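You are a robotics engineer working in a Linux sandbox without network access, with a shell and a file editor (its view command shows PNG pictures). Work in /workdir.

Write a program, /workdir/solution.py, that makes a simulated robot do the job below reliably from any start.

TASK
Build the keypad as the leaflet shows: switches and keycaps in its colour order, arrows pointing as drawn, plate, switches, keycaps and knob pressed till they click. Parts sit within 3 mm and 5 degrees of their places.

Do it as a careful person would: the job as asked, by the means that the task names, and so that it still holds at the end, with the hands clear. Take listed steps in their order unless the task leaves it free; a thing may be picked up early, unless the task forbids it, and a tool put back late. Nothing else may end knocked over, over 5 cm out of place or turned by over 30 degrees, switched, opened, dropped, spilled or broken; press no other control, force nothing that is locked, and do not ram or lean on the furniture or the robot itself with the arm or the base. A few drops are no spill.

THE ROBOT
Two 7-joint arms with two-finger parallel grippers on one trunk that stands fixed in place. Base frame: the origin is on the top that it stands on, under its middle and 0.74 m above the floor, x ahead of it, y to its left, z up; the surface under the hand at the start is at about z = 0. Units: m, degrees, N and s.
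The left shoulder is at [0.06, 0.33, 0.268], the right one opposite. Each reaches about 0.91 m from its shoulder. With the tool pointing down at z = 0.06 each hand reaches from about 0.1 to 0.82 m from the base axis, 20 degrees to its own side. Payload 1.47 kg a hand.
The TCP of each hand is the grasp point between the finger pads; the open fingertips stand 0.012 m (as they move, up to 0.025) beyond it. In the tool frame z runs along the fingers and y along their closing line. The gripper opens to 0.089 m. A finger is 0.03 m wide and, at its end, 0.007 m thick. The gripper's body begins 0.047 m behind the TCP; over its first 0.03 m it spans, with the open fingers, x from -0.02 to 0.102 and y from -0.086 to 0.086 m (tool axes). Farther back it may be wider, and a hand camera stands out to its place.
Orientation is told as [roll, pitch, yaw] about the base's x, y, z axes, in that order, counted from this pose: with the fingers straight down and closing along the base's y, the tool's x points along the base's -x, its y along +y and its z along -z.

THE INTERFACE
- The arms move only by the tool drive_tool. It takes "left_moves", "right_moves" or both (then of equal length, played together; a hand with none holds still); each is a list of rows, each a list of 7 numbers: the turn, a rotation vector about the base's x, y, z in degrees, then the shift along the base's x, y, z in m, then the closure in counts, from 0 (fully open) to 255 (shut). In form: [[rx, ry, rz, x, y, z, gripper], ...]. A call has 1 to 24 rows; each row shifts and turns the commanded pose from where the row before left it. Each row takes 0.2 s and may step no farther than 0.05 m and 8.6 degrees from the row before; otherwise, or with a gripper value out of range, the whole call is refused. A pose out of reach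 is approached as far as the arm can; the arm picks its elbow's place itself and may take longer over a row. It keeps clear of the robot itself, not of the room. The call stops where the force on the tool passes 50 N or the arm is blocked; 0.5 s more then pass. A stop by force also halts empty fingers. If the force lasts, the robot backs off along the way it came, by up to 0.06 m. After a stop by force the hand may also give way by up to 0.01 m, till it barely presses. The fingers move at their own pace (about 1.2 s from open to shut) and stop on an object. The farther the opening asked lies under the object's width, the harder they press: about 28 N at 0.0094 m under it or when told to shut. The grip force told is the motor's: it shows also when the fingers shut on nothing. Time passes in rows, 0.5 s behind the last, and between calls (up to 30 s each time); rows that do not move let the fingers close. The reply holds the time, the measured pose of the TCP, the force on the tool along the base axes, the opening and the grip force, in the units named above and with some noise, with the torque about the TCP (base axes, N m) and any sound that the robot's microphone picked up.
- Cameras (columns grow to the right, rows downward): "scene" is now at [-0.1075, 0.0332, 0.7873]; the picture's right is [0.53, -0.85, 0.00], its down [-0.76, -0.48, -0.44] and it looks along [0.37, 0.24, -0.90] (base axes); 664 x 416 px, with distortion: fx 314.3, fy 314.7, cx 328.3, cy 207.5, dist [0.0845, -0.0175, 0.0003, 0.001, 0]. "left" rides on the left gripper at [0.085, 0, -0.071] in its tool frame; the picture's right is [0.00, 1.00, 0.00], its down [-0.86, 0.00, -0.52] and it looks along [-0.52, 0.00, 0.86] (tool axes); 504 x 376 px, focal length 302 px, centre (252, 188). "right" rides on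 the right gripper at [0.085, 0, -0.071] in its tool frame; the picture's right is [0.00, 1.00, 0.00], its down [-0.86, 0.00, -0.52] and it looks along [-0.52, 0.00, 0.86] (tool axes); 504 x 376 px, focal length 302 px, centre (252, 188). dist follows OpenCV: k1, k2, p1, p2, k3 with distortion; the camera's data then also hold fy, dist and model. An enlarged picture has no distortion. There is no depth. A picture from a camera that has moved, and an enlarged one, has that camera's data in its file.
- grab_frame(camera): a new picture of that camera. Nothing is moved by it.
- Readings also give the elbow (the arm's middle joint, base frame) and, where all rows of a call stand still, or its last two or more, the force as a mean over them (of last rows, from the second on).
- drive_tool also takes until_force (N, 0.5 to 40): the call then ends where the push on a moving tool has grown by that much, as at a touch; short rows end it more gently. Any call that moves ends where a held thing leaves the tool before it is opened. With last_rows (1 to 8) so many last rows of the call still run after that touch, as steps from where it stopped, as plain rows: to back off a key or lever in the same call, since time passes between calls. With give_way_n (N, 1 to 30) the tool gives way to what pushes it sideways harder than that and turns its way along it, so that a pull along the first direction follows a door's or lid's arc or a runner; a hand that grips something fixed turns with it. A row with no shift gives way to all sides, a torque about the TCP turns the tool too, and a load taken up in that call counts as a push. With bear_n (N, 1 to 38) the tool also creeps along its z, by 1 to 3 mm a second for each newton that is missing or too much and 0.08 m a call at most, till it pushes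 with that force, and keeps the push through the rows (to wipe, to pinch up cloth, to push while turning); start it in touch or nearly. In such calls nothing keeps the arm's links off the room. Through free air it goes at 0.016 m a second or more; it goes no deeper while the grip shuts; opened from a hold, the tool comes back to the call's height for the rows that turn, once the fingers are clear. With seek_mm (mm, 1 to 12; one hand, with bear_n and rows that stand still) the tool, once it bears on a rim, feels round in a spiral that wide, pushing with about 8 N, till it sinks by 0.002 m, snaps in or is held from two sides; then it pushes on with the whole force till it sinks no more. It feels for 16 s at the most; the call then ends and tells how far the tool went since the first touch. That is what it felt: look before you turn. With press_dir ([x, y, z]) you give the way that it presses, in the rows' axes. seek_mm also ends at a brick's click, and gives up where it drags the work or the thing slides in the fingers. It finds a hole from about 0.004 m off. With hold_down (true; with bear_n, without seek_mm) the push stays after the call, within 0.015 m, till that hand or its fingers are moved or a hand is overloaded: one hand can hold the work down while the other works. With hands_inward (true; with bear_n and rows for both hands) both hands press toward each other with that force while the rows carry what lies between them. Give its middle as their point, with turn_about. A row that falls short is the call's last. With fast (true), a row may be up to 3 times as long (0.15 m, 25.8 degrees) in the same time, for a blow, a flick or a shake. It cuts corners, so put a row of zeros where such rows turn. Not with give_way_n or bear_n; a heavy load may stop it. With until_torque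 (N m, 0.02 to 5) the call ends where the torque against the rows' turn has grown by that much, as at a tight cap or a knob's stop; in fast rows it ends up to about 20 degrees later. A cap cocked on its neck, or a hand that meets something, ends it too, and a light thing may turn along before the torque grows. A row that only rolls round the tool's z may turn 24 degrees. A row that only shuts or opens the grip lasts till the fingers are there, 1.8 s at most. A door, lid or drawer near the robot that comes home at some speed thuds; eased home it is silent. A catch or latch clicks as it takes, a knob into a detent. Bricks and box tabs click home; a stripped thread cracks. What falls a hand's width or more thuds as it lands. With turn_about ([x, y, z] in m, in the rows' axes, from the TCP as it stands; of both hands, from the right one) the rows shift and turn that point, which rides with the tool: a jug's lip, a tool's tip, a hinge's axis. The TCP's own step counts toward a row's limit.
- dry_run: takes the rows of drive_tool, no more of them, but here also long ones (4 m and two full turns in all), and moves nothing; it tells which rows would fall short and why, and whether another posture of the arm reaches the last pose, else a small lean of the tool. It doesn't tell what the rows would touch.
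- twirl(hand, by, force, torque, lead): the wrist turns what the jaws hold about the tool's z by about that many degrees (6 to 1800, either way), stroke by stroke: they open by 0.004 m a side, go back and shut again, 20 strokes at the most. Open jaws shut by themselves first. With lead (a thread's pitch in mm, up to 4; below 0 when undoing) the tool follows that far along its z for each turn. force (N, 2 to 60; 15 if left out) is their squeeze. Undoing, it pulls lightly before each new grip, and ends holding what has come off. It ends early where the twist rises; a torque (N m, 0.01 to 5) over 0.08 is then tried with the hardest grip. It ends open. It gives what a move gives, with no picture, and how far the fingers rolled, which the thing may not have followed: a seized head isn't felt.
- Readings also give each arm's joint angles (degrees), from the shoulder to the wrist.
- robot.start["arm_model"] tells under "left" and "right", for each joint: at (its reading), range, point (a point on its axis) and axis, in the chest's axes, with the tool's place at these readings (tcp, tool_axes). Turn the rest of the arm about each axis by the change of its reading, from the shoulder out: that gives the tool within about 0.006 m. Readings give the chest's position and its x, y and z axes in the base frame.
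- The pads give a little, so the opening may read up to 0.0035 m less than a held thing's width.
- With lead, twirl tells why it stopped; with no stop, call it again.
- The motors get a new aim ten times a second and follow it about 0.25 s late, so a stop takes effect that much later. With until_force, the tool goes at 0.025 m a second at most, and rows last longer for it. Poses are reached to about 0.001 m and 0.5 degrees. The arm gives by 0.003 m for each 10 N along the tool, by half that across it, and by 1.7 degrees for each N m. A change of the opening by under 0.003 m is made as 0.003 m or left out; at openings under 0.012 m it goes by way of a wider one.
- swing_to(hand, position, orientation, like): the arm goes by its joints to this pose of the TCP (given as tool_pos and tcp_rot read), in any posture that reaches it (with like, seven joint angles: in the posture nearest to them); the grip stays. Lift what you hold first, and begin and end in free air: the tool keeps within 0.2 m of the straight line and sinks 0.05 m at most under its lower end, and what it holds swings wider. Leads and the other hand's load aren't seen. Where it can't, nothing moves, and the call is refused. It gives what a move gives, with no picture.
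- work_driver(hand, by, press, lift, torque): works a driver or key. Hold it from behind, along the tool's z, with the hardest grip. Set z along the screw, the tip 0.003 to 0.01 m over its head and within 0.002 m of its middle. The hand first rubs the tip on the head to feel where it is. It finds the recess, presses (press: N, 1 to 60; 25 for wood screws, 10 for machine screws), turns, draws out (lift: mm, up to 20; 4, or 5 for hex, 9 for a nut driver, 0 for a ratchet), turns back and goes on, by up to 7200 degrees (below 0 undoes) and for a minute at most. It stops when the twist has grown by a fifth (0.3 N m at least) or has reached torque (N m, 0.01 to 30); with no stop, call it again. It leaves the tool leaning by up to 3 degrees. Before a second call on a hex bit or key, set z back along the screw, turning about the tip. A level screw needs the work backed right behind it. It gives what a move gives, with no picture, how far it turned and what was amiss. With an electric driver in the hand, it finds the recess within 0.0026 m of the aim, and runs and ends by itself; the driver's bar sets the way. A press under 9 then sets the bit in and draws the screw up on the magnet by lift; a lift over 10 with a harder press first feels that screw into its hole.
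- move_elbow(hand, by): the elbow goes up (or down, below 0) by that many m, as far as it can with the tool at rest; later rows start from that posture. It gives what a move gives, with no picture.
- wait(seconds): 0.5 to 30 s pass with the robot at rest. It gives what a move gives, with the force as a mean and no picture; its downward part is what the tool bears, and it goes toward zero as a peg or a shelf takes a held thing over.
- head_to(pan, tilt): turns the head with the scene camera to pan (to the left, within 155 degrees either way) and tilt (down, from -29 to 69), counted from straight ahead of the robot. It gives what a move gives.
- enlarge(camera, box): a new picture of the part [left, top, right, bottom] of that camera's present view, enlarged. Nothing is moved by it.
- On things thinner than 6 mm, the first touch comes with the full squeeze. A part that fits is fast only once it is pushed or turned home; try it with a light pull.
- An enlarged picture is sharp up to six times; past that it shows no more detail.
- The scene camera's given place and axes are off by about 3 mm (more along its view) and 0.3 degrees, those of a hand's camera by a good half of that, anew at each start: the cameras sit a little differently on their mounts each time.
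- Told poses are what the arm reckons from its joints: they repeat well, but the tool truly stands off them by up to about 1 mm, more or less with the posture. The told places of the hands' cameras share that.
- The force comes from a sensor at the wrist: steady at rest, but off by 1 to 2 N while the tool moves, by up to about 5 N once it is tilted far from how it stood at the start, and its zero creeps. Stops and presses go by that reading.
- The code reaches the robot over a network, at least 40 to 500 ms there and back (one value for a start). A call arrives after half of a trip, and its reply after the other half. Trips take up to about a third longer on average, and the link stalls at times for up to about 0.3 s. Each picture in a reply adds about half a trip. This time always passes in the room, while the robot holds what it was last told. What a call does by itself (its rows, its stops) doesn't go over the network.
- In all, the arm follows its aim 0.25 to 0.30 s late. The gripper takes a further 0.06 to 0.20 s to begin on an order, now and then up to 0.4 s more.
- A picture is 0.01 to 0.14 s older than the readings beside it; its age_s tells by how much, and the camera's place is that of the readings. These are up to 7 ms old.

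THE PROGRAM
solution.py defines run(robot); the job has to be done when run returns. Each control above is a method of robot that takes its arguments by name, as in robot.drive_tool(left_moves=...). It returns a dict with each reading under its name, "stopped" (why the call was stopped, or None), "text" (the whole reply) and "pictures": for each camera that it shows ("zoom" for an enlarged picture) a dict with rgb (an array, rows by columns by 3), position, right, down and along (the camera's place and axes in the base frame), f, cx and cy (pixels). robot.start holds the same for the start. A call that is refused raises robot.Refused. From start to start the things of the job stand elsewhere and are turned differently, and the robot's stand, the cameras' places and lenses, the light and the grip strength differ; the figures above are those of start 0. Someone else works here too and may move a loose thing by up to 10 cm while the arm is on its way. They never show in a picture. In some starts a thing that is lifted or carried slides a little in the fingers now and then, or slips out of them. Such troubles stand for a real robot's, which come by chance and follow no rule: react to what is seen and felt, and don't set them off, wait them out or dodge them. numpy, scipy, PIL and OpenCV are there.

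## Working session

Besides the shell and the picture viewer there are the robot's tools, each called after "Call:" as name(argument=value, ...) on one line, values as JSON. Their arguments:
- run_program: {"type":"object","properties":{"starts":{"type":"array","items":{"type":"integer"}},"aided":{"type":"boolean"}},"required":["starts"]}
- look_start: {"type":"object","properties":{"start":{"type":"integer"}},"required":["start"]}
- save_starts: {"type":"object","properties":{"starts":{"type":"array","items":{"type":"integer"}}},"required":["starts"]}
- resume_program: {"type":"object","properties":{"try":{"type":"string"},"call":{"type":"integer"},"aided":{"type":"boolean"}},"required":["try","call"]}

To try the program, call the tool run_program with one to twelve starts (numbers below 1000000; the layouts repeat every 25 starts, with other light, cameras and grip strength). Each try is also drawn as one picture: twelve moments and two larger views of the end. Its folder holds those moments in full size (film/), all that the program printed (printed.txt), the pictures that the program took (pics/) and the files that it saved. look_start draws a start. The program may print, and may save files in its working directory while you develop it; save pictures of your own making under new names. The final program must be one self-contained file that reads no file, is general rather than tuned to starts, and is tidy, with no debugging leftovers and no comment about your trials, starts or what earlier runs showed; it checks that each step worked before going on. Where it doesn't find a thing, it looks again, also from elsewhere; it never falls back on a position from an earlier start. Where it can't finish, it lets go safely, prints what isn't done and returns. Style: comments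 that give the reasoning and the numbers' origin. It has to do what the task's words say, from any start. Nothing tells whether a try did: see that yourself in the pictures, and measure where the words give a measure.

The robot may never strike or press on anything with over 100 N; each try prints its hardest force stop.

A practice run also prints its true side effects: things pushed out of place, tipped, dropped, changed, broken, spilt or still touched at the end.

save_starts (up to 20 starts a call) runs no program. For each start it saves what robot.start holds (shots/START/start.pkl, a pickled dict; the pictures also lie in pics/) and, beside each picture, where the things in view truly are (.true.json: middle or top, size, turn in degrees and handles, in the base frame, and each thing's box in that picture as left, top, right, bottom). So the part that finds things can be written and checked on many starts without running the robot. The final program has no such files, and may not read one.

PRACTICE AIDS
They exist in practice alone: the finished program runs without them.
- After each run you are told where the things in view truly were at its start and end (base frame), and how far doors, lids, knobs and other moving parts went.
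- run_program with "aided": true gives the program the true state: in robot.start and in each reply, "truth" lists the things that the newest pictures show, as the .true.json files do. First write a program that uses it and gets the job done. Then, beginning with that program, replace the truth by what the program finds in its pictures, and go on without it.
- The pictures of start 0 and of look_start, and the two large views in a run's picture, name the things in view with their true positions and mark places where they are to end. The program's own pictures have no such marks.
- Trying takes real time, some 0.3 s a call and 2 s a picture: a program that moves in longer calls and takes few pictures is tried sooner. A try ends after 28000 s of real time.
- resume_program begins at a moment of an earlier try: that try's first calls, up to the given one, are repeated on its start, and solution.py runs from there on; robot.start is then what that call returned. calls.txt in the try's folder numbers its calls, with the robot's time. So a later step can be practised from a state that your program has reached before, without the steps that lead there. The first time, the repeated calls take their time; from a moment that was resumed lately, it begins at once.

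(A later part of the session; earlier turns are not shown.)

View /workdir/runs/057_start21/film.png

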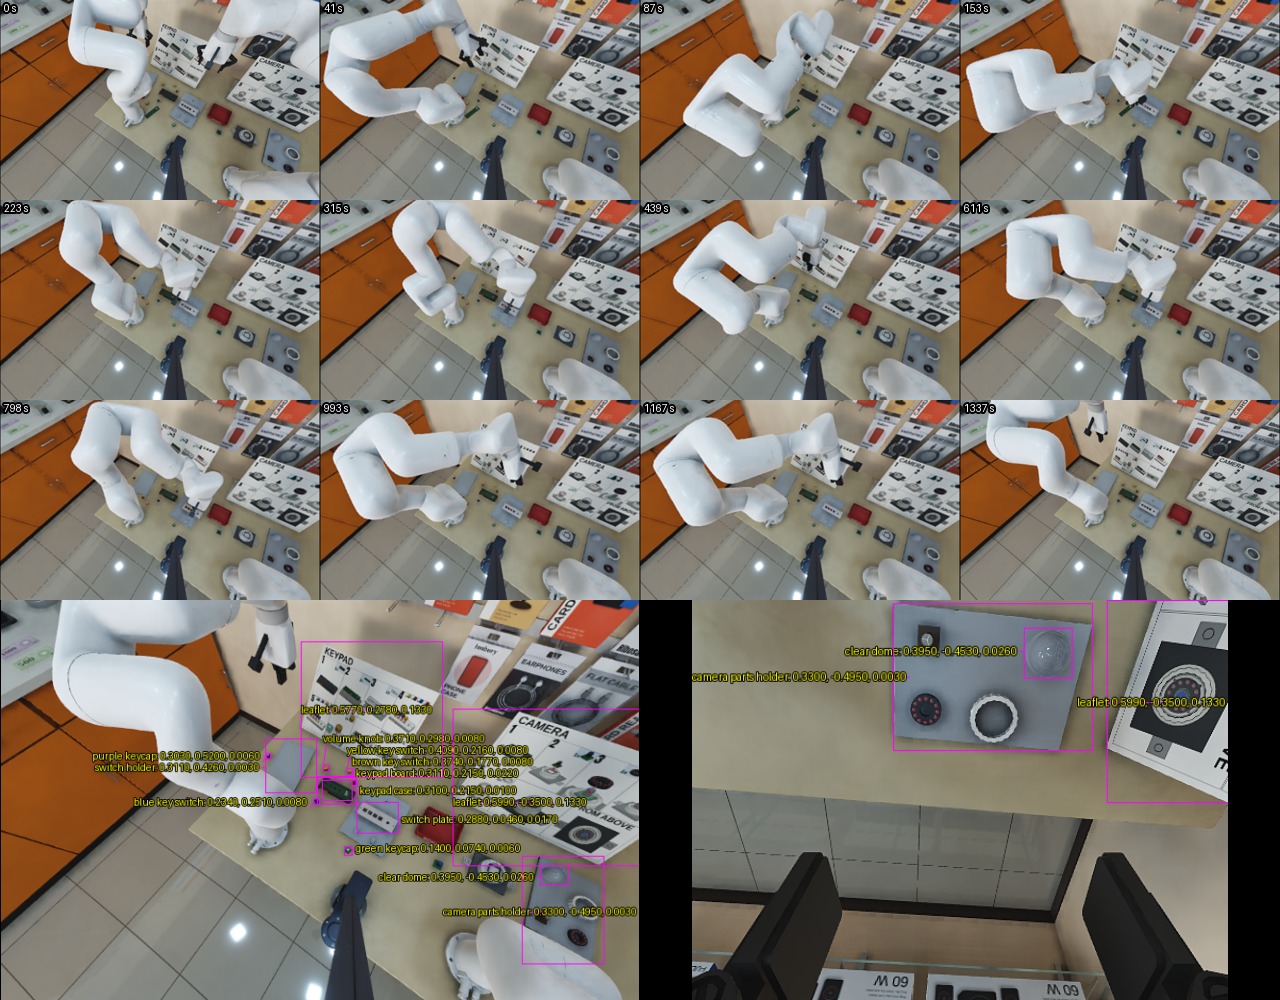

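View /workdir/runs/057_start23/film.png

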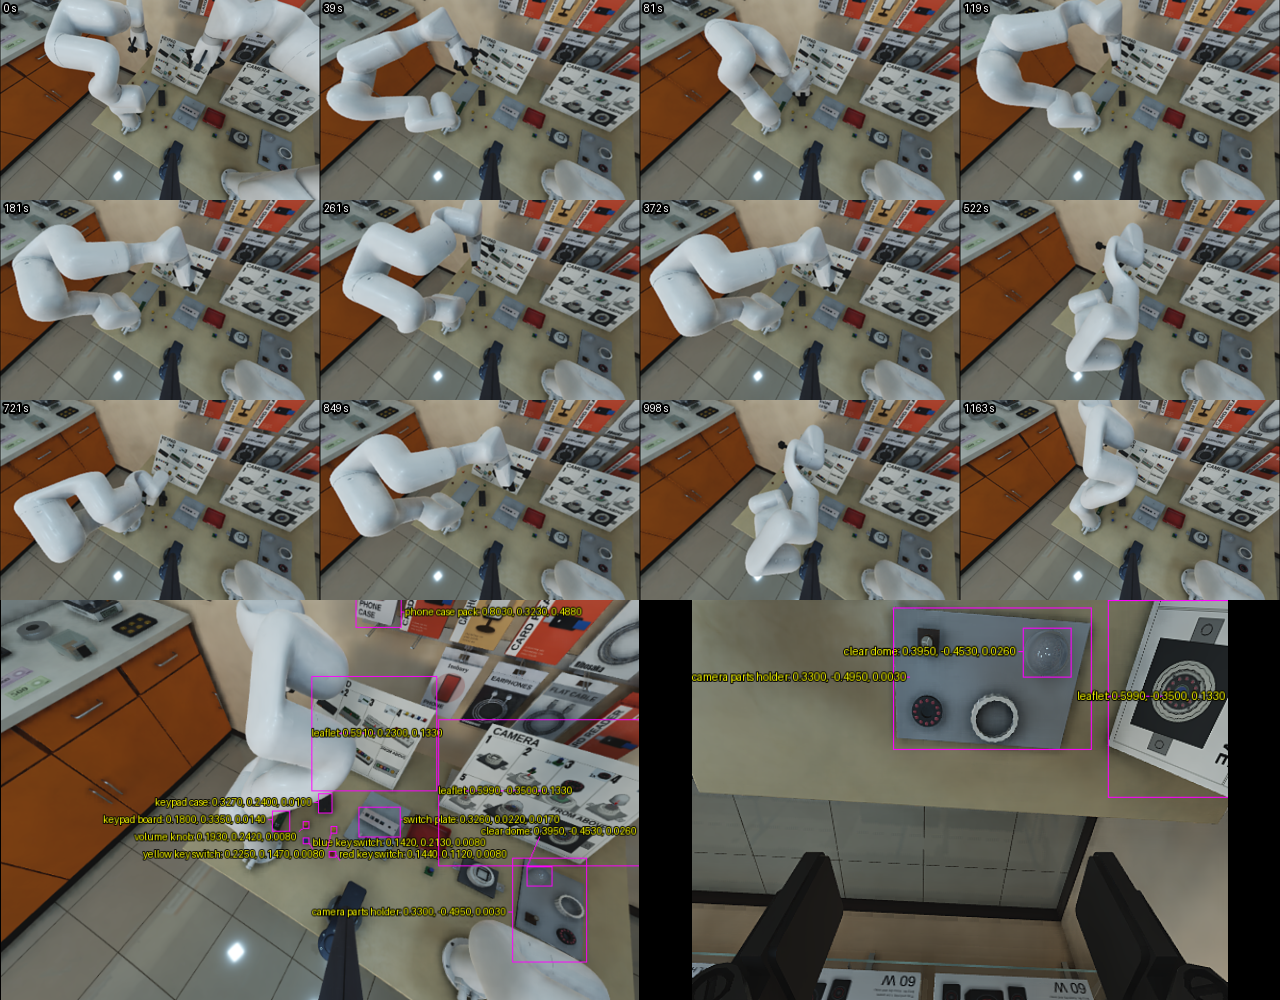

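```bash
cd /workdir && wc -l src/*.py && cat mk.sh && ls runs | tail -30
```

```text
    19 src/a_head.py
   217 src/b_geom.py
   102 src/c_parts.py
    70 src/d_fit.py
   223 src/e_hand.py
   304 src/f_sight.py
   187 src/g_room.py
   870 src/h_job.py
  1992 total
#!/bin/bash
cd /workdir
if [ "$1" = final ]; then cat src/[a-y]*.py > solution.py; else cat src/[a-y]*.py ex/harness.py $1 > solution.py; fi
python3 -m py_compile solution.py && wc -l solution.py
054_start82
054_start83
054_start84
054_start85
054_start86
055_start77
056_start100
056_start101
056_start102
056_start103
056_start104
056_start105
056_start106
056_start107
056_start108
056_start109
056_start110
056_start83
057_start12
057_start13
057_start14
057_start15
057_start16
057_start17
057_start18
057_start19
057_start20
057_start21
057_start22
057_start23
```

```bash
cd /workdir && cat src/g_room.py
```

```text
# ---------------------------------------------------------------------------
# Room for the hand: a map of heights, and the ways to take hold of a part
# ---------------------------------------------------------------------------

HOLDER_TOP = 6 * MM
PLATE_TOP = 21 * MM
TIP_POINTS = 48  # so many of the hand's points come first, and lie on the fingertips


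def stamp(heights, shape, T):
    """Raise the map to the top of each of the shape's solids."""
    for solid in shape.solids:
        solid, cover = solid.moved(T), np.zeros(heights.shape, np.uint8)
        cv2.fillConvexPoly(cover, cv2.convexHull(np.int32(np.stack(cell_of(solid.corners)[::-1], 1))), 1)
        cells, up = np.nonzero(cover), solid.normals[:, 2] > 0.8
        tops = (solid.offsets[up] - GRID[cells] @ solid.normals[up, :2].T) / solid.normals[up, 2]
        heights[cells] = np.maximum(heights[cells], tops.min(1, initial=solid.corners[:, 2].max()))


def fixed_heights(overview, parts, base):
    """Heights of the holders, on which parts may lie, and of all that is no part of the kit."""
    near, on_table = np.zeros((2, *GRID.shape[:2]), np.float32)
    for part in parts:
        stamp(near, part.shape, part.T)
        if not part.small:
            underside = apply(part.T, part_points(part))
            on_table[cell_of(underside[underside[:, 2] < 4 * MM])] = 1
    near, on_table = (cv2.dilate(mask, disc(0.009)) > 0 for mask in (near, on_table))
    grey = overview.best("grey") > 0.5
    # What is broad and neither the table top nor a part on it is a holder. The rest, like the tray, is up to 3 cm high.
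    covered = ~overview.bare & overview.seen
    holders = np.float32(HOLDER_TOP * patches(covered & ~on_table, 0.04))
    heights = holders.copy()
    heights[patches(covered & ~grey & ~near, 0.014)] = 0.03
    # The arm's flange, the margin that the robot keeps from it, the arm's column, and the foot of the camera mast.
    for centre, radius, top in ((base, 0.063, 0.009), (base, 0.059, 0.02), (base, 0.048, 0.2), ((0, 0), 0.055, 0.2)):
        heights[np.linalg.norm(GRID - centre, axis=-1) < radius] = top
    return holders, np.maximum(heights, overview.leaflets).astype(np.float32)


def hand_points(closed, opened):
    """Points on the hand in the tool frame, with the fingers anywhere between two openings."""
    tip, points = tip_reach(closed) / MM, []
    for back in (0, 7, 14, 21, 28, 35, 45, 55):
        outer = opened / MM / 2 + np.interp(back, (0, 20, 35, 55), (8, 11, 20, 42))
        if back == 0:
            across = np.linspace(closed / MM / 2, outer, 4)
        else:
            across = (outer,) if back < 30 else (outer, outer - 12, 0)
        points += [(x, side * y, tip - back) for x in np.linspace(-15, 15, 6) for y in across for side in (1, -1)]
    # Beyond the fingers: the camera, then the gripper's body and the wrist as a cylinder 100 mm across.
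    points += [(x, y, z) for x in (60, 85, 106) for y in (-26, 0, 26) for z in (-44, -110)]
    return np.vstack([np.array(points) * MM] + [ring(100, z, sides=12) for z in (-70, -140, -220, -300)])


def part_points(part):
    """Points on the underside of a part."""
    x, y = (np.linspace(-size / 2, size / 2, round(size / 0.008) + 1) for size in part.size[:2])
    return np.stack(np.meshgrid(x, y, [0.0]), -1).reshape(-1, 3)


class Obstacles:
    """The fixed things and some parts, with three margins: wide, narrow, and one that lets the fingers graze them."""

    def __init__(self, fixed, parts):
        self.heights = fixed.copy()
        for part in parts:
            stamp(self.heights, part.shape, part.T)
        self.limits = dict(wide=cv2.dilate(self.heights, disc(4.5 * MM)) + MM,
                           narrow=cv2.dilate(self.heights, disc(1.5 * MM)) + MM, grazing=self.heights - MM)

    def clear(self, poses, points, margin="wide"):
        """For each pose: whether all points stay above everything."""
        placed = points @ np.swapaxes(poses[..., :3, :3], -1, -2) + poses[..., None, :3, 3]
        return np.all(placed[..., 2] > self.limits[margin][cell_of(placed)], -1)


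# width: between the gripped faces. seat: height of its underside in the built keypad. entry: the height at which it
# first meets the keypad on its way down. fine: (x, height) of the fingertips with which it can be built in; the
# fingers are 30 wide and the keys 19 apart, so they stand off toward the end of the row that is still empty.
# faces: (x, width, length, lower and upper end) of where it can be held for merely moving it. All in mm.
Kind = namedtuple("Kind", "width seat entry fine faces")
KINDS = {
    "case": Kind(50, 0, 0, (), [(x, 50, 28, 1.2, 15) for x in (0, -25, 25, -48, 48)]),
    "board": Kind(9, 11.7, 15, ((32, 5),), ((40, 9, 0, 3.5, 10), (40, 6, 0, 10, 19))),
    "plate": Kind(50, 16, 32, [(x, z) for z in (-1.5, 1.3) for x in (0, -20, 20)],
                  [(x, 50, 28, 0, 5) for x in (0, -25, 25)]),
    "switch": Kind(14.5, 16, 21, ((5, 6.3), (5, 7.3)), ((0, 14.5, 13, 1.2, 11.6),)),
    "cap": Kind(18.2, 27.6, 31.2, ((6.5, 1.3), (6.5, 4)), ((0, 18.2, 15, 0, 11.2),)),
    "knob": Kind(20, 23, 32, ((0, 3), (0, 7.3), (7, 3), (7, 7.3)), ((0, 20, 0, 0, 15),)),
}
LEANS = (-29, 45)  # with the fingertips on the table: beyond these the camera or the wrist comes down on things

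# tool: its pose in the part's frame. askew: how far the closing fingers will turn the part. width and opening in m.
# tow: if not 0, the part can't be lifted in this grasp, and is only drawn so far along its x over the table.
Grasp = namedtuple("Grasp", "tool askew width opening fine cost tow", defaults=[0])


def seat_of(part):
    return pose((part.x * MM, 0, KINDS[part.kind].seat * MM))


def assembly(parts):
    """The shape of the case with these parts in it. The plate covers the board and most of the case."""
    covered = any(part.kind == "plate" for part in parts)
    shape = Shape().add(case_shape(), np.eye(4), 0.2 if covered else 1)
    for part in parts:
        shape.add(part.shape, seat_of(part), {"board": 0 if covered else 0.5, "plate": 1}.get(part.kind, 0.5))
    return shape


def gripping(x, height, yaw, width):
    """The pose in a part's frame of the upright tool with its fingertips at that x and height (mm)."""
    return tool_pose(x * MM, 0, height * MM + tip_reach(width * MM), yaw)


def opening_for(part, width, askew=0):
    """Leaves 4 mm on each side of a small part and 5.5 mm on a long one, whose ends are known less well."""
    across = width * (math.cos(math.radians(askew)) + abs(math.sin(math.radians(askew))))
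    return round(across + (8 if part.small else 11)) * MM


def fine_grasps(part):
    """Upright grasps that close across the row, with the camera at either end."""
    kind = KINDS[part.kind]
    opening = opening_for(part, kind.width)
    return [Grasp(gripping(x, height, yaw, kind.width), 0, kind.width * MM, opening, True, 0.7 * rank)
            for rank, (x, height) in enumerate(kind.fine) for yaw in (0, 180)]


def rough_grasps(part, T):
    """All grasps that hold the part at T well enough to carry it and to set it down more upright."""
    grasps = []
    for x, width, length, low, high in KINDS[part.kind].faces:
        middle = np.array([x, 0, (low + high) / 2])
        along, upward = np.linspace(-0.5, 0.5, 5) * length, np.linspace(-0.45, 0.45, 10) * (high - low)
        face = np.stack(np.meshgrid(along, [0], upward), -1).reshape(-1, 3)
        askews = (0, -15, 15, -28, 28, -41, 41) if part.small and length else (0,)
        for yaw in range(0, 360, 15 if not length else 90 if part.small else 180):
            up = T[2, :3] @ turn((0, 0, yaw))
            if abs(up[1]) > 0.55:
                continue
            for slant in (0, -10, 10, -19, 19, -27, 27, 36, 45):
                lean = wrap(math.degrees(math.atan2(up[0], up[2])) + slant)
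                if abs(lean) > 30 and not part.small:
                    continue
                axes = tool_pose(0, 0, 0, 0, lean)[:3, :3]
                # Set down, the part is still tilted by what the hand can't make up.
                rest = np.clip(lean, *LEANS)
                resting = tool_pose(0, 0, 0, 0, rest)[:3, :3] @ axes.T
                foot = (face @ resting.T)[:, 2].min() - 1.2
                for offset, depth in product((0, -3, 3, -6, 6, -10, 10, -14, 14), np.arange(-6, 9, 1.2)):
                    tips = axes @ (offset, 0, depth)
                    corners = tips + np.outer((-15, 15), axes[:, 0])
                    # The pads are 28 wide and end 1.5 mm before the tips. Below each of its faces the board widens.
                    local = (face - tips) @ axes
                    share = np.mean((np.abs(local[:, 0]) < 14) & (local[:, 2] < -1.5))
                    if share < 0.22 or (part.kind == "board" and corners[:, 2].min() < (low - high) / 2 + 0.6):
                        continue
                    fall = max(0, foot - (corners @ resting.T)[:, 2].min())
                    # Best are much pad on the face, a square and central hold, and a part that ends level on the table.
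                    cost = 6 + 1 / share + abs(slant) / 15 + abs(offset) / 15 + abs(x) / 30 * bool(length)
                    cost += abs(lean - rest) / 4 + fall / 2
                    tool = pose(middle * MM, turn((0, 0, yaw))) @ pose(tips * MM, axes)
                    tool = tool @ pose((0, 0, -tip_reach(width * MM)))
                    # The case weighs 6 N and slanting pads hold 0.2 N m: gripped near one end, it would swing down.
                    lever = x + tips[0] * math.cos(math.radians(yaw))
                    tow = math.copysign(0.04, lever) if part.kind == "case" and abs(lever) > 30 - abs(slant) / 2 else 0
                    grasps += [Grasp(tool, askew, width * MM, opening_for(part, width, askew), False,
                                     cost + abs(askew) / 9 + 8 * bool(tow), tow) for askew in askews]
    if part.small:
        # However it lies, an upright pinch across its middle at least gets it to a free place.
        width, middle = 1.2 * part.size[0], apply(T, part.middle)
        for yaw, x, depth in product(range(0, 360, 30), (0, -9, 9), (4, 1.5, -1)):
            tool = inverse(T) @ tool_pose(*middle, yaw) @ pose((x * MM, 0, depth * MM - tip_reach(width)))
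            grasps.append(Grasp(tool, 0, width, width + 0.012, False, 50 + abs(x) / 9 - depth / 2))
    return grasps


def stances(part, T, grasp):
    """The poses that the part at T may be said to have in the grasp: turned by its symmetry or by the fingers."""
    if grasp.fine:
        return [T @ flat(0, 0, 0, yaw) for yaw in range(0, 360, part.symmetry)]
    middle = apply(T, part.middle)
    return [flat(*middle, grasp.askew) @ pose(-middle) @ T]
```

```bash
cd /workdir && sed -n 1,430p src/h_job.py
```

```text
# ---------------------------------------------------------------------------
# The job
# ---------------------------------------------------------------------------

# Where the camera looks straight down from 0.4 m (x, y, yaw of the tool). The first three cover the work place.
LOOKOUTS = ((0.31, 0.37, -90), (0.31, 0.28, 90), (0.30, 0.03, 90))
MORE_LOOKOUTS = ((0.18, 0.10, 120), (0.25, -0.10, 0), (0.24, 0.50, -110), (0.40, 0.45, 180))
HOVER = 0.045  # clears every loose part, and what slips out of the fingers doesn't fall far
BACK = pose((0, 0, -HOVER))
TOUCH = 4  # N, twice the error of the force sensor while the tool moves
ATTEMPTS = 24  # for each part; a part that fell needs up to five to be upright in the hand again


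class Setback(Exception):
    """A step didn't work out; the job goes on from what is then seen."""


class Builder:
    """Builds the keypad with the left hand. The case stands for the keypad, and its shape grows with each step."""

    def __init__(self, robot):
        self.hand = Hand(robot, "left")
        self.parts = kit()
        self.keypad = self.parts[0]
        self.built = []
        self.oriented = False
        self.shaken = False  # something went wrong with the plate since the board was last seen in its place
        self.waywardness = 0  # after many attempts at one part, grasps from changing sides are favoured
        self.vain_searches = 0  # in a row
        self.doubts = []  # a part for each check that only half succeeded
        self.unreached = []  # tool poses that the arm failed to get to
        self.held = None  # (part, grasp, the part's pose in the tool frame)
        self.hold = 0.0  # the opening at which it is held
        self.holders = np.zeros(GRID.shape[:2], np.float32)
        self.fixed = self.holders + 0.03
        self.gains = None

    # -- moving ---------------------------------------------------------------

    def lying(self):
        """The things that lie on the table, as far as they have been found."""
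        held = self.held and self.held[0]
        return [part for part in self.parts if part.T is not None and part is not held and part not in self.built]

    def obstacles(self, *ignored):
        return Obstacles(self.fixed, [part for part in self.lying() if part not in ignored])

    def route(self, goal, then=(), lifts=(0, 0.05, 0.14)):
        """Poses that lead clear of everything to goal, from where the arm can go on to the poses in then."""
        hand, start, obstacles = self.hand, self.hand.aim, self.obstacles()
        points = hand_points(hand.opening, max(hand.opening, 0.03))
        if self.held:
            points = np.vstack([points, apply(self.held[2], part_points(self.held[0]))])
        asked = 0
        for lift, radius in product(lifts, (None, 0.3, 0.23)):
            level = max(start[2, 3], goal[2, 3]) + lift
            ends = [raised(T, level - T[2, 3]) for T in (start, goal)] if lift else [start, goal]
            # At a middling radius the upright hand turns freely, clear of both its own base and the leaflet.
            vias = [flat(*hand.base, z, bearing) @ tool_pose(radius, 0, 0, twist)
                    for _, bearing, z, twist in hand.polar(np.array(ends))] if radius else []
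            stops = [start, ends[0], *vias, ends[1], goal]
            poses = [T for A, B in zip(stops, stops[1:]) if A is not B for T in hand.arc(A, B)]
            between = np.array(poses[1:-1]).reshape(-1, 4, 4)
            if obstacles.clear(between, points).all() and hand.reaches(between[1:]).all():
                if hand.can_follow(poses + list(then)):
                    return poses
                asked += 1
                if asked == 3:
                    break
        return None

    def follow(self, poses, **options):
        if not self.hand.move(*poses, **options):
            self.unreached.append(poses[-1])
            raise Setback("the arm was stopped on its way")

    def go(self, goals, then=lambda goal: ()):
        """Go to the first of the goals that can be reached, on a low way if there is one."""
        *choices, tried = tee(goals, 3)
        for lifts, choice in zip(((0, 0.05), (0.14,)), choices):
            for goal in choice:
                poses = self.route(goal, then(goal), lifts)
                if poses:
                    self.follow(poses, step=0.04)
                    return goal
        self.unreached += tried
        raise Setback("the arm finds no way")

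    def barred(self, goal):
        """Whether the arm has failed twice to get to that tool pose, or to one right above it."""
        return sum(is_near(raised(T, goal[2, 3] - T[2, 3]), goal, 10, 10) for T in self.unreached) > 1

    def straighten_arm(self):
        """Reset the arm's posture in free air if it has drifted far."""
        hand = self.hand
        if abs(hand.joints[2]) > 45 and not self.held:
            _, bearing, _, twist = hand.polar(hand.aim)
            # Farther to the right than 55 degrees the mast is in the way.
            self.go([flat(*hand.base, 0.17, max(bearing, -55)) @ tool_pose(0.25, 0, 0, np.clip(twist, 60, 300))])
            hand.upright_elbow()

    def sidestep(self):
        """Get out of a tight corner by the free step of 7 cm that leads nearest to the air over the work place."""
        steps = [0.07 * np.array(step) / np.linalg.norm(step) for step in product((1, 0, -1), repeat=3) if any(step)]
        goals = [pose(step) @ self.hand.aim for step in steps if step[2] >= 0]
        goals.sort(key=lambda T: np.linalg.norm(T[:3, 3] - (*WORK_PLACE, 0.2)))
        poses = next(filter(None, (self.route(goal, lifts=(0,)) for goal in goals)), None)
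        if poses:
            self.hand.move(*poses)

    def viewpoints(self, point, distance, yaws, leans=(0,)):
        """Free tool poses from which the camera looks at the point."""
        poses = np.array([tool_pose(0, 0, 0, yaw, lean) for lean in leans for yaw in yaws])
        cameras = poses @ self.hand.mount
        poses[:, :3, 3] = point - distance * cameras[:, :3, 2] - cameras[:, :3, 3]
        return poses[self.hand.reaches(poses) & self.obstacles().clear(poses, hand_points(0, FULL_OPENING))]

    # -- looking --------------------------------------------------------------

    def past_load(self, view, margin=1.5 * MM):
        """Note in a view what the held part hides."""
        if self.held:
            view.blockers += [(solid.moved(self.hand.T @ self.held[2]), margin) for solid in self.held[0].shape.solids]
        return view

    def survey(self, wanted):
        """Look over the table from above; while a wanted part is still missing, look closer and from more places."""
        hand, before = self.hand, self.keypad.T
        sought = [part for part in self.parts if part not in self.built]
        stands, views = [], []
        # A search that has failed is repeated from slightly different places.
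        aside = 0.025 * turn((0, 0, 130 * self.vain_searches))[0] * bool(self.vain_searches)
        for lookouts in (LOOKOUTS, MORE_LOOKOUTS):
            for x, y, yaw in lookouts:
                poses = self.viewpoints(aside + (x, y, 0), 0.4, (yaw,), (31,))
                if not any(map(self.route, poses)):
                    continue
                stands.append(self.go(poses))
                if self.gains is None and hand.opening > 0.088:
                    hand.calibrate()
                views.append(hand.picture())
            if not views:
                raise Setback("the hand gets to no place to look from")
            overview = Overview(views)
            if self.gains is None:
                self.gains = overview.gains
            self.holders, self.fixed = fixed_heights(overview, self.lying(), hand.base)
            leads = self.identify(sought, overview, stands)
            self.holders, self.fixed = fixed_heights(overview, self.lying(), hand.base)
            for part in wanted:
                self.follow_up(part, leads.get(part, []))
            if all(part.T is not None for part in wanted):
                break
        self.vain_searches = self.vain_searches + 1 if any(part.T is None for part in wanted) else 0
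        # Only the plate's holes tell the keypad's ends apart from above.
        stayed = before is not None and self.keypad.T is not None and is_near(before, self.keypad.T, 8, 8)
        if len(self.built) < 2 and not stayed:
            self.oriented = False

    def likely_places(self, part, overview):
        """Level poses of the part's middle where the overview shows something like it; none if it is where it was."""
        ground = self.holders.copy()
        if part is not self.keypad and self.keypad.T is not None:
            # A part that fell may lie on the keypad, and then shows at another place in each view.
            stamp(ground, case_shape(), self.keypad.T)
            ground[ground > 0.01] = PLATE_TOP if len(self.built) > 1 else CASE_TOP * MM
        scores = overview.patches_like(part, ground + 7 * MM) if part.small else overview.edges_like(part)
        places = [raised(T, ground[cell_of(T[:3, 3])] + part.middle[2]) for T in overview.candidates(part, scores, 5)]
        if part.T is None:
            return places
        still_there = any(part.lies_at(T, 0.008) and (part.small or abs(wrap(yaw_of(T) - yaw_of(part.T), 180)) < 8)
                          for T in places)
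        return [] if still_there else [part.place()] + places

    def identify(self, parts, overview, stands):
        """Enlarge each part's likely places from where they are seen best. Returns all fits with their qualities."""
        pending, fits = {part: self.likely_places(part, overview) for part in parts}, {}
        while pending := {part: places for part, places in pending.items() if places}:
            jobs = []
            for part, places in pending.items():
                outline = apply(places[0], rect(*(part.size[:2] / MM + 12), 0))
                sight = [view.colours(outline[None])[1].sum() - np.linalg.norm((view.eye - places[0][:3, 3])[:2])
                         for view in overview.views]
                jobs.append((np.argmax(sight), part, places.pop(0), outline))
            for index, part, place, outline in sorted(jobs, key=lambda job: -job[0]):
                settled = [other for other in self.lying() if other is not part and not pending.get(other)]
                if part.small and any(other.small and other.lies_at(place, 0.007) for other in settled):
                    continue
                if not is_near(self.hand.aim, stands[index], 20, 5):
                    self.go([stands[index]])
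                view = self.hand.look(outline, 1.1)
                last = part.T if part.T is not None and part.lies_at(place, MM) else None
                T, quality = self.examine(part, view, place, last)
                best = all(quality > other for other, _ in fits.setdefault(part, []))
                fits[part].append((quality, T))
                # A middling fit may be a stripe or a shadow of that colour, so the other places get their turn.
                if best and self.accept(part, view, T, quality, 3 * MM) and quality > 0.76:
                    pending[part] = []
        return fits

    def follow_up(self, part, fits):
        """While a part is missing, look closely and from several sides at the poor fits that came nearest to it."""
        for quality, T in sorted(fits, key=lambda entry: -entry[0])[:2]:
            for side in (0, 120, 240):
                poses = self.viewpoints(apply(T, part.middle), 0.2, np.add(side, (0, 30, -30)), (15, -10, 35))
                if part.T is not None or quality < 0.35 or not any(map(self.route, poses)):
                    continue
                self.go(poses)
                view = self.hand.look(apply(T, part.shape.corners()), 2.2 if part.small else 1.3)
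                self.accept(part, view, *self.examine(part, view, part.place(T), T), 1.7 * MM)

    def examine(self, part, view, place, last):
        """The pose and the quality of the part's best fit with its middle near place; last is a hint."""
        if not part.small:
            return recognise_long(view, part, place, last)
        screens = [] if self.keypad.T is None else [solid.moved(self.keypad.T) for solid in self.keypad.shape.solids]
        silhouette = Silhouette(view, part, self.gains, place[:3, 3], screens)
        view.blockers += [(solid, -0.2 * MM) for solid in screens]
        return recognise_small(view, silhouette, last)

    def accept(self, part, view, T, quality, doubt):
        """Check a fit, and rest it on what it lies on if its height is off by no more than doubt."""
        # A part in plain sight shows 0.8 or more of its edges in their places, a chance fit up to about 0.6. It takes
        # less to believe that a thing is still where it was.
        if quality < (0.52 if part.T is not None and is_near(T, part.T, 3, 3) else 0.62 if part.small else 0.68):
            return False
        level = tilt_of(T) < (4 if part.small else 2) and T[2, 2] > 0
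        if level:
            T = part.place(T) @ pose(-part.middle)
        lowest = min(T[2, 3], apply(T, part.shape.corners())[:, 2].min())
        # The picture tells the distance of a small part poorly, above all of a tumbled one; but it can't float.
        grounds, support = (0, HOLDER_TOP, PLATE_TOP), self.support(part, T) if part.small else np.inf
        if not level and support < MM:
            grounds, doubt = (0,), 8 * MM
        elif lowest > HOLDER_TOP > support - MM:
            grounds, doubt = (HOLDER_TOP,), 10 * MM
        if lowest < -max(doubt, 6 * MM):
            return False
        error = min((ground - lowest for ground in grounds), key=abs)
        part.T = slid(view, part, T, (0, 0, 1), error) if abs(error) < doubt else T
        return True

    def support(self, part, T):
        """The height of the highest thing that a small part at T may rest on."""
        heights = Obstacles(self.fixed, [other for other in self.lying() if not other.small]).limits["wide"]
        return heights[cell_of(apply(T, part.shape.corners()))].max() - MM

    def refine(self, part):
        """Look closely at a part from where the hand is; False if it isn't about where it was."""
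        view = self.past_load(self.hand.look(apply(part.T, part.shape.corners()), 2 if part.small else 1.15))
        if part is not self.keypad or tilt_of(part.T) > 0.1:
            return self.accept(part, view, *self.examine(part, view, part.place(), part.T), 1.7 * MM)
        # The keypad stands level. Its row fits nearly as well one key further on, so that is tried as well.
        guesses = shifted(part.T, 2.5 * MM) + [part.T @ pose((x * MM, 0, 0)) for x in (-19, -6, 6, 19)]
        # Past the plate in the hand too little of it is seen to tell its yaw anew.
        yaw = 0.1 if self.held and self.held[0].kind == "plate" else 8
        return self.accept(part, view, *search(view, part.shape, guesses, (8, 8, 0.3, 0.1, 0.1, yaw), part.T), 1.7 * MM)

    def relocate(self, part):
        if not self.refine(part):
            part.lose()
            raise Setback(f"the {part.name} has moved")

    def look_in_hand(self):
        """Measure how the held part sits between the fingers; False if it can't be made out."""
        part, grasp, inside = self.held
        view = self.hand.look(apply(self.hand.T @ inside, part.shape.corners()), 1.5 if part.small else 1.1)
        tool, nominal = self.hand.T, inverse(grasp.tool)
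        slips = ((0, 0), (-2, 0), (2, 0), (0, 2), (0, -2), (0, 4), (0, 6))
        guesses = [tool @ pose((x * MM, 0, z * MM)) @ inside for x, z in slips]
        # The pads set the yaw of a small square part more exactly than the picture does.
        yaw = 0.05 if part.kind in ("switch", "cap") and abs(self.hand.opening - grasp.width) < 1.5 * MM else 4
        expected = tool @ inside @ flat(0, 0, 0, -yaw_of(grasp.tool @ inside) if yaw < 1 and grasp.fine else 0)
        T, quality = search(view, part.shape, guesses, (3, 3, 2, 3, 3, yaw), expected)
        if quality < 0.55:
            return False
        # The picture tells the direction to the part well, but its distance only to 0.7 mm. That is weighed against
        # where it was gripped: to 0.45 mm across the pads and, since parts slide downward, to 1.2 mm along them.
        sight = apply(T, part.middle) - view.eye
        sight /= np.linalg.norm(sight)
        spread = np.array([0.45, 1, 1.2])
        offset = (apply(inverse(tool) @ T, part.middle) - apply(nominal, part.middle)) / spread
        along = sight @ tool[:3, :3] / spread
        T = pose(-sight * np.clip(offset @ along / (along @ along + 0.7 ** -2), -2.5 * MM, 2.5 * MM)) @ T
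        self.held = part, grasp, inverse(tool) @ T
        return True

    # -- taking and putting down ----------------------------------------------

    def seat(self, part, keypad=None):
        return (self.keypad.T if keypad is None else keypad) @ seat_of(part)

    def remaining(self):
        return [part for part in self.parts[1:] if part not in self.built]

    def usable(self, part, keypad, obstacles=None):
        """The fine grasps with which the hand can put the part into a keypad at that pose."""
        obstacles = obstacles or self.obstacles(part, self.keypad)
        goals = [(grasp, self.seat(part, keypad) @ grasp.tool) for grasp in fine_grasps(part)]
        # The upright tool stays 12 mm farther from the arm's axis than it has to, for seeking and for corrections.
        return [grasp for grasp, goal in goals if self.hand.reaches(goal) and self.hand.polar(goal)[0] > 0.195
                and obstacles.clear(goal, hand_points(grasp.width, grasp.opening)) and not self.barred(goal)]

    def grasps(self, part, T, grasps, obstacles):
        """Of the grasps, those that have room with the part at T, best first, each with the part's pose in it."""
        hand, groups, found = self.hand, {}, []
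        for grasp in grasps:
            groups.setdefault((grasp.width, grasp.opening, grasp.askew, grasp.fine), []).append(grasp)
        for key, group in groups.items():
            pairs = list(product(group, stances(part, T, group[0])))
            goals, points = np.array([U @ grasp.tool for grasp, U in pairs]), hand_points(*key[:2])
            free = np.flatnonzero(hand.reaches(goals) & (goals[:, 2, 2] < -0.69))
            for some in (points[:TIP_POINTS], points):
                free = free[obstacles.clear(goals[free], some, "narrow" if group[0].fine else "grazing")]
            goals = goals[free]
            radius, _, _, twist = hand.polar(goals @ WRIST).T
            # Tight places cost more, and so do poses near the ends of the arm's range.
            costs = 2.5 * ~obstacles.clear(goals, points) + 12 * ~obstacles.clear(goals, points, "narrow")
            costs += np.clip(0.21 - radius, 0, 1) * 150 + np.clip(np.abs(twist - 180) - 130, 0, 90) / 15
            # Of grasps that are equally good, the one that the hand is nearest to.
            costs += np.abs(twist - hand.polar(hand.aim @ WRIST)[3]) / 200
            costs += np.linalg.norm(goals[:, :2, 3] - hand.aim[:2, 3], axis=1) * 20
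            costs += self.waywardness * np.cos(np.radians(twist) + self.waywardness)
            found += [(cost + pairs[i][0].cost, *pairs[i]) for cost, i in zip(costs, free)]
        # One grasp for each attitude of the hand is enough: if the arm can't do it, it can't do the others.
        best = {}
        for _, grasp, U in sorted(found, key=lambda entry: entry[0]):
            best.setdefault((grasp.tow, *np.rint(1000 * (U @ grasp.tool)[:3, :2].ravel())), (grasp, U))
        return [(grasp, U) for grasp, U in best.values() if not grasp.tow or self.can_tow(part, U, grasp, obstacles)]

    def can_tow(self, part, T, grasp, obstacles):
        """Whether there is room to draw the part from T, for the hand and for the end that goes ahead."""
        stroke, points = np.array([T @ pose((share * grasp.tow, 0, 0)) for share in (0.5, 1)]), part_points(part)
        ahead = points[np.sign(grasp.tow) * points[:, 0] > part.size[0] / 2 - abs(grasp.tow) / 2]
        return (obstacles.clear(stroke, ahead, "grazing") & self.hand.reaches(stroke @ grasp.tool)
                & obstacles.clear(stroke @ grasp.tool, hand_points(grasp.width, grasp.opening), "grazing")).all()

    def choose(self, part, fine, *ignored):
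        """The best grasp that the arm can get to, with the part's pose in it and the way there; or None."""
        obstacles = self.obstacles(part, *ignored)
        for grasps in (lambda: fine, lambda: rough_grasps(part, part.T)):
            for grasp, T in self.grasps(part, part.T, grasps(), obstacles)[:10]:
                poses = self.route(T @ grasp.tool @ BACK, [T @ pose((x, 0, 0)) @ grasp.tool for x in (0, grasp.tow)])
                if poses:
                    return grasp, T, poses
        return None

    def reach_for(self, part, fine):
        """Hover over the part with open fingers, after a close look; returns the grasp and the part's pose in it."""
        hand = self.hand
        for looks in range(3):
            choice = self.choose(part, fine)
            if choice:
                grasp, T, poses = choice
                arrived = looks > 1 or (looks and is_near(hand.aim, poses[-1], 12, 10))
                hand.set_opening(grasp.opening)
                self.follow(poses, step=0.04)
                if arrived:
                    return grasp, T
                hand.grip(grasp.opening)
            elif looks:
                return None, None
            else:
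                poses = self.viewpoints(part.T[:3, 3], 0.2, range(0, 360, 30), (0, -20, 25))[:12]
                if not any(map(self.route, poses)):
                    return None, None
                self.go(poses)
            if not self.refine(part):
                # It may only be hidden from this side.
                T = part.T
                part.lose()
                self.follow_up(part, [(1, T)])
                if part.T is None:
                    raise Setback(f"the {part.name} has moved")
            for other in self.neighbours(part, 0.025):
                if other.small and not looks:
                    self.refine(other)

    def neighbours(self, part, distance):
        """The things that lie beside a part, within that distance of it, nearest first."""
        outline = apply(part.T, part_points(part))[:, None, :2]
        gaps = {other: np.linalg.norm(outline - apply(other.T, part_points(other))[:, :2], axis=-1).min()
                for other in self.lying()
                if other is not part and (other.small or part.T[2, 3] < other.T[2, 3] + 0.015)}
        return sorted((other for other in gaps if gaps[other] < distance), key=gaps.get)

    def take(self, part, fine=()):
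        """Pick the part up, with one of the fine grasps if possible; False if the fingers have no room."""
        hand = self.hand
        grasp, T = self.reach_for(part, fine)
        if grasp is None:
            return False
        goal = T @ grasp.tool
        if hand.lower(goal, TOUCH):
            short = hand.T[2, 3] - goal[2, 3]
            if short > 1.5 * MM:
                self.note_touch()
                raise Setback(f"a finger met something beside the {part.name}")
            hand.rise(0.7 * MM)
        hand.grip(0)
        error = abs(hand.opening - grasp.width)
        # A small part may have turned between the fingers; only the stem of a switch is narrower than 6 mm.
        if hand.opening < 6 * MM if part.small else error > 3.5 * MM:
            hand.grip(grasp.opening)
            raise Setback(f"the fingers missed the {part.name}")
        self.held, self.hold = (part, grasp, inverse(hand.T) @ T), hand.opening
        if error > 2 * MM:
            self.distrust_grasp()
        if not grasp.tow:
            self.lift(part, goal)
        return True

    def lift(self, part, start):
        """Draw the part back along the fingers. Within 8 cm of the arm's axis it would catch on the arm's foot."""
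        nearest = min(apply(part.T, part_points(part))[:, :2] - self.hand.base, key=np.linalg.norm)
        away = pose((*nearest * max(0, 0.085 / np.linalg.norm(nearest) - 1), 0))
        self.follow([start @ pose((0, 0, -0.012)), away @ start @ pose((0, 0, -0.03)), away @ start @ BACK])
        self.check_hold()

    def note_touch(self):
        """Something unseen stands under the fingers or their load: keep off that spot from now on."""
        points = hand_points(self.hand.opening, self.hand.opening)[:TIP_POINTS]
        if self.held:
            points = np.vstack([points, apply(self.held[2], part_points(self.held[0]))])
        points = apply(self.hand.T, points)
        np.maximum.at(self.fixed, cell_of(points), points[:, 2].min())

    def distrust_grasp(self):
```

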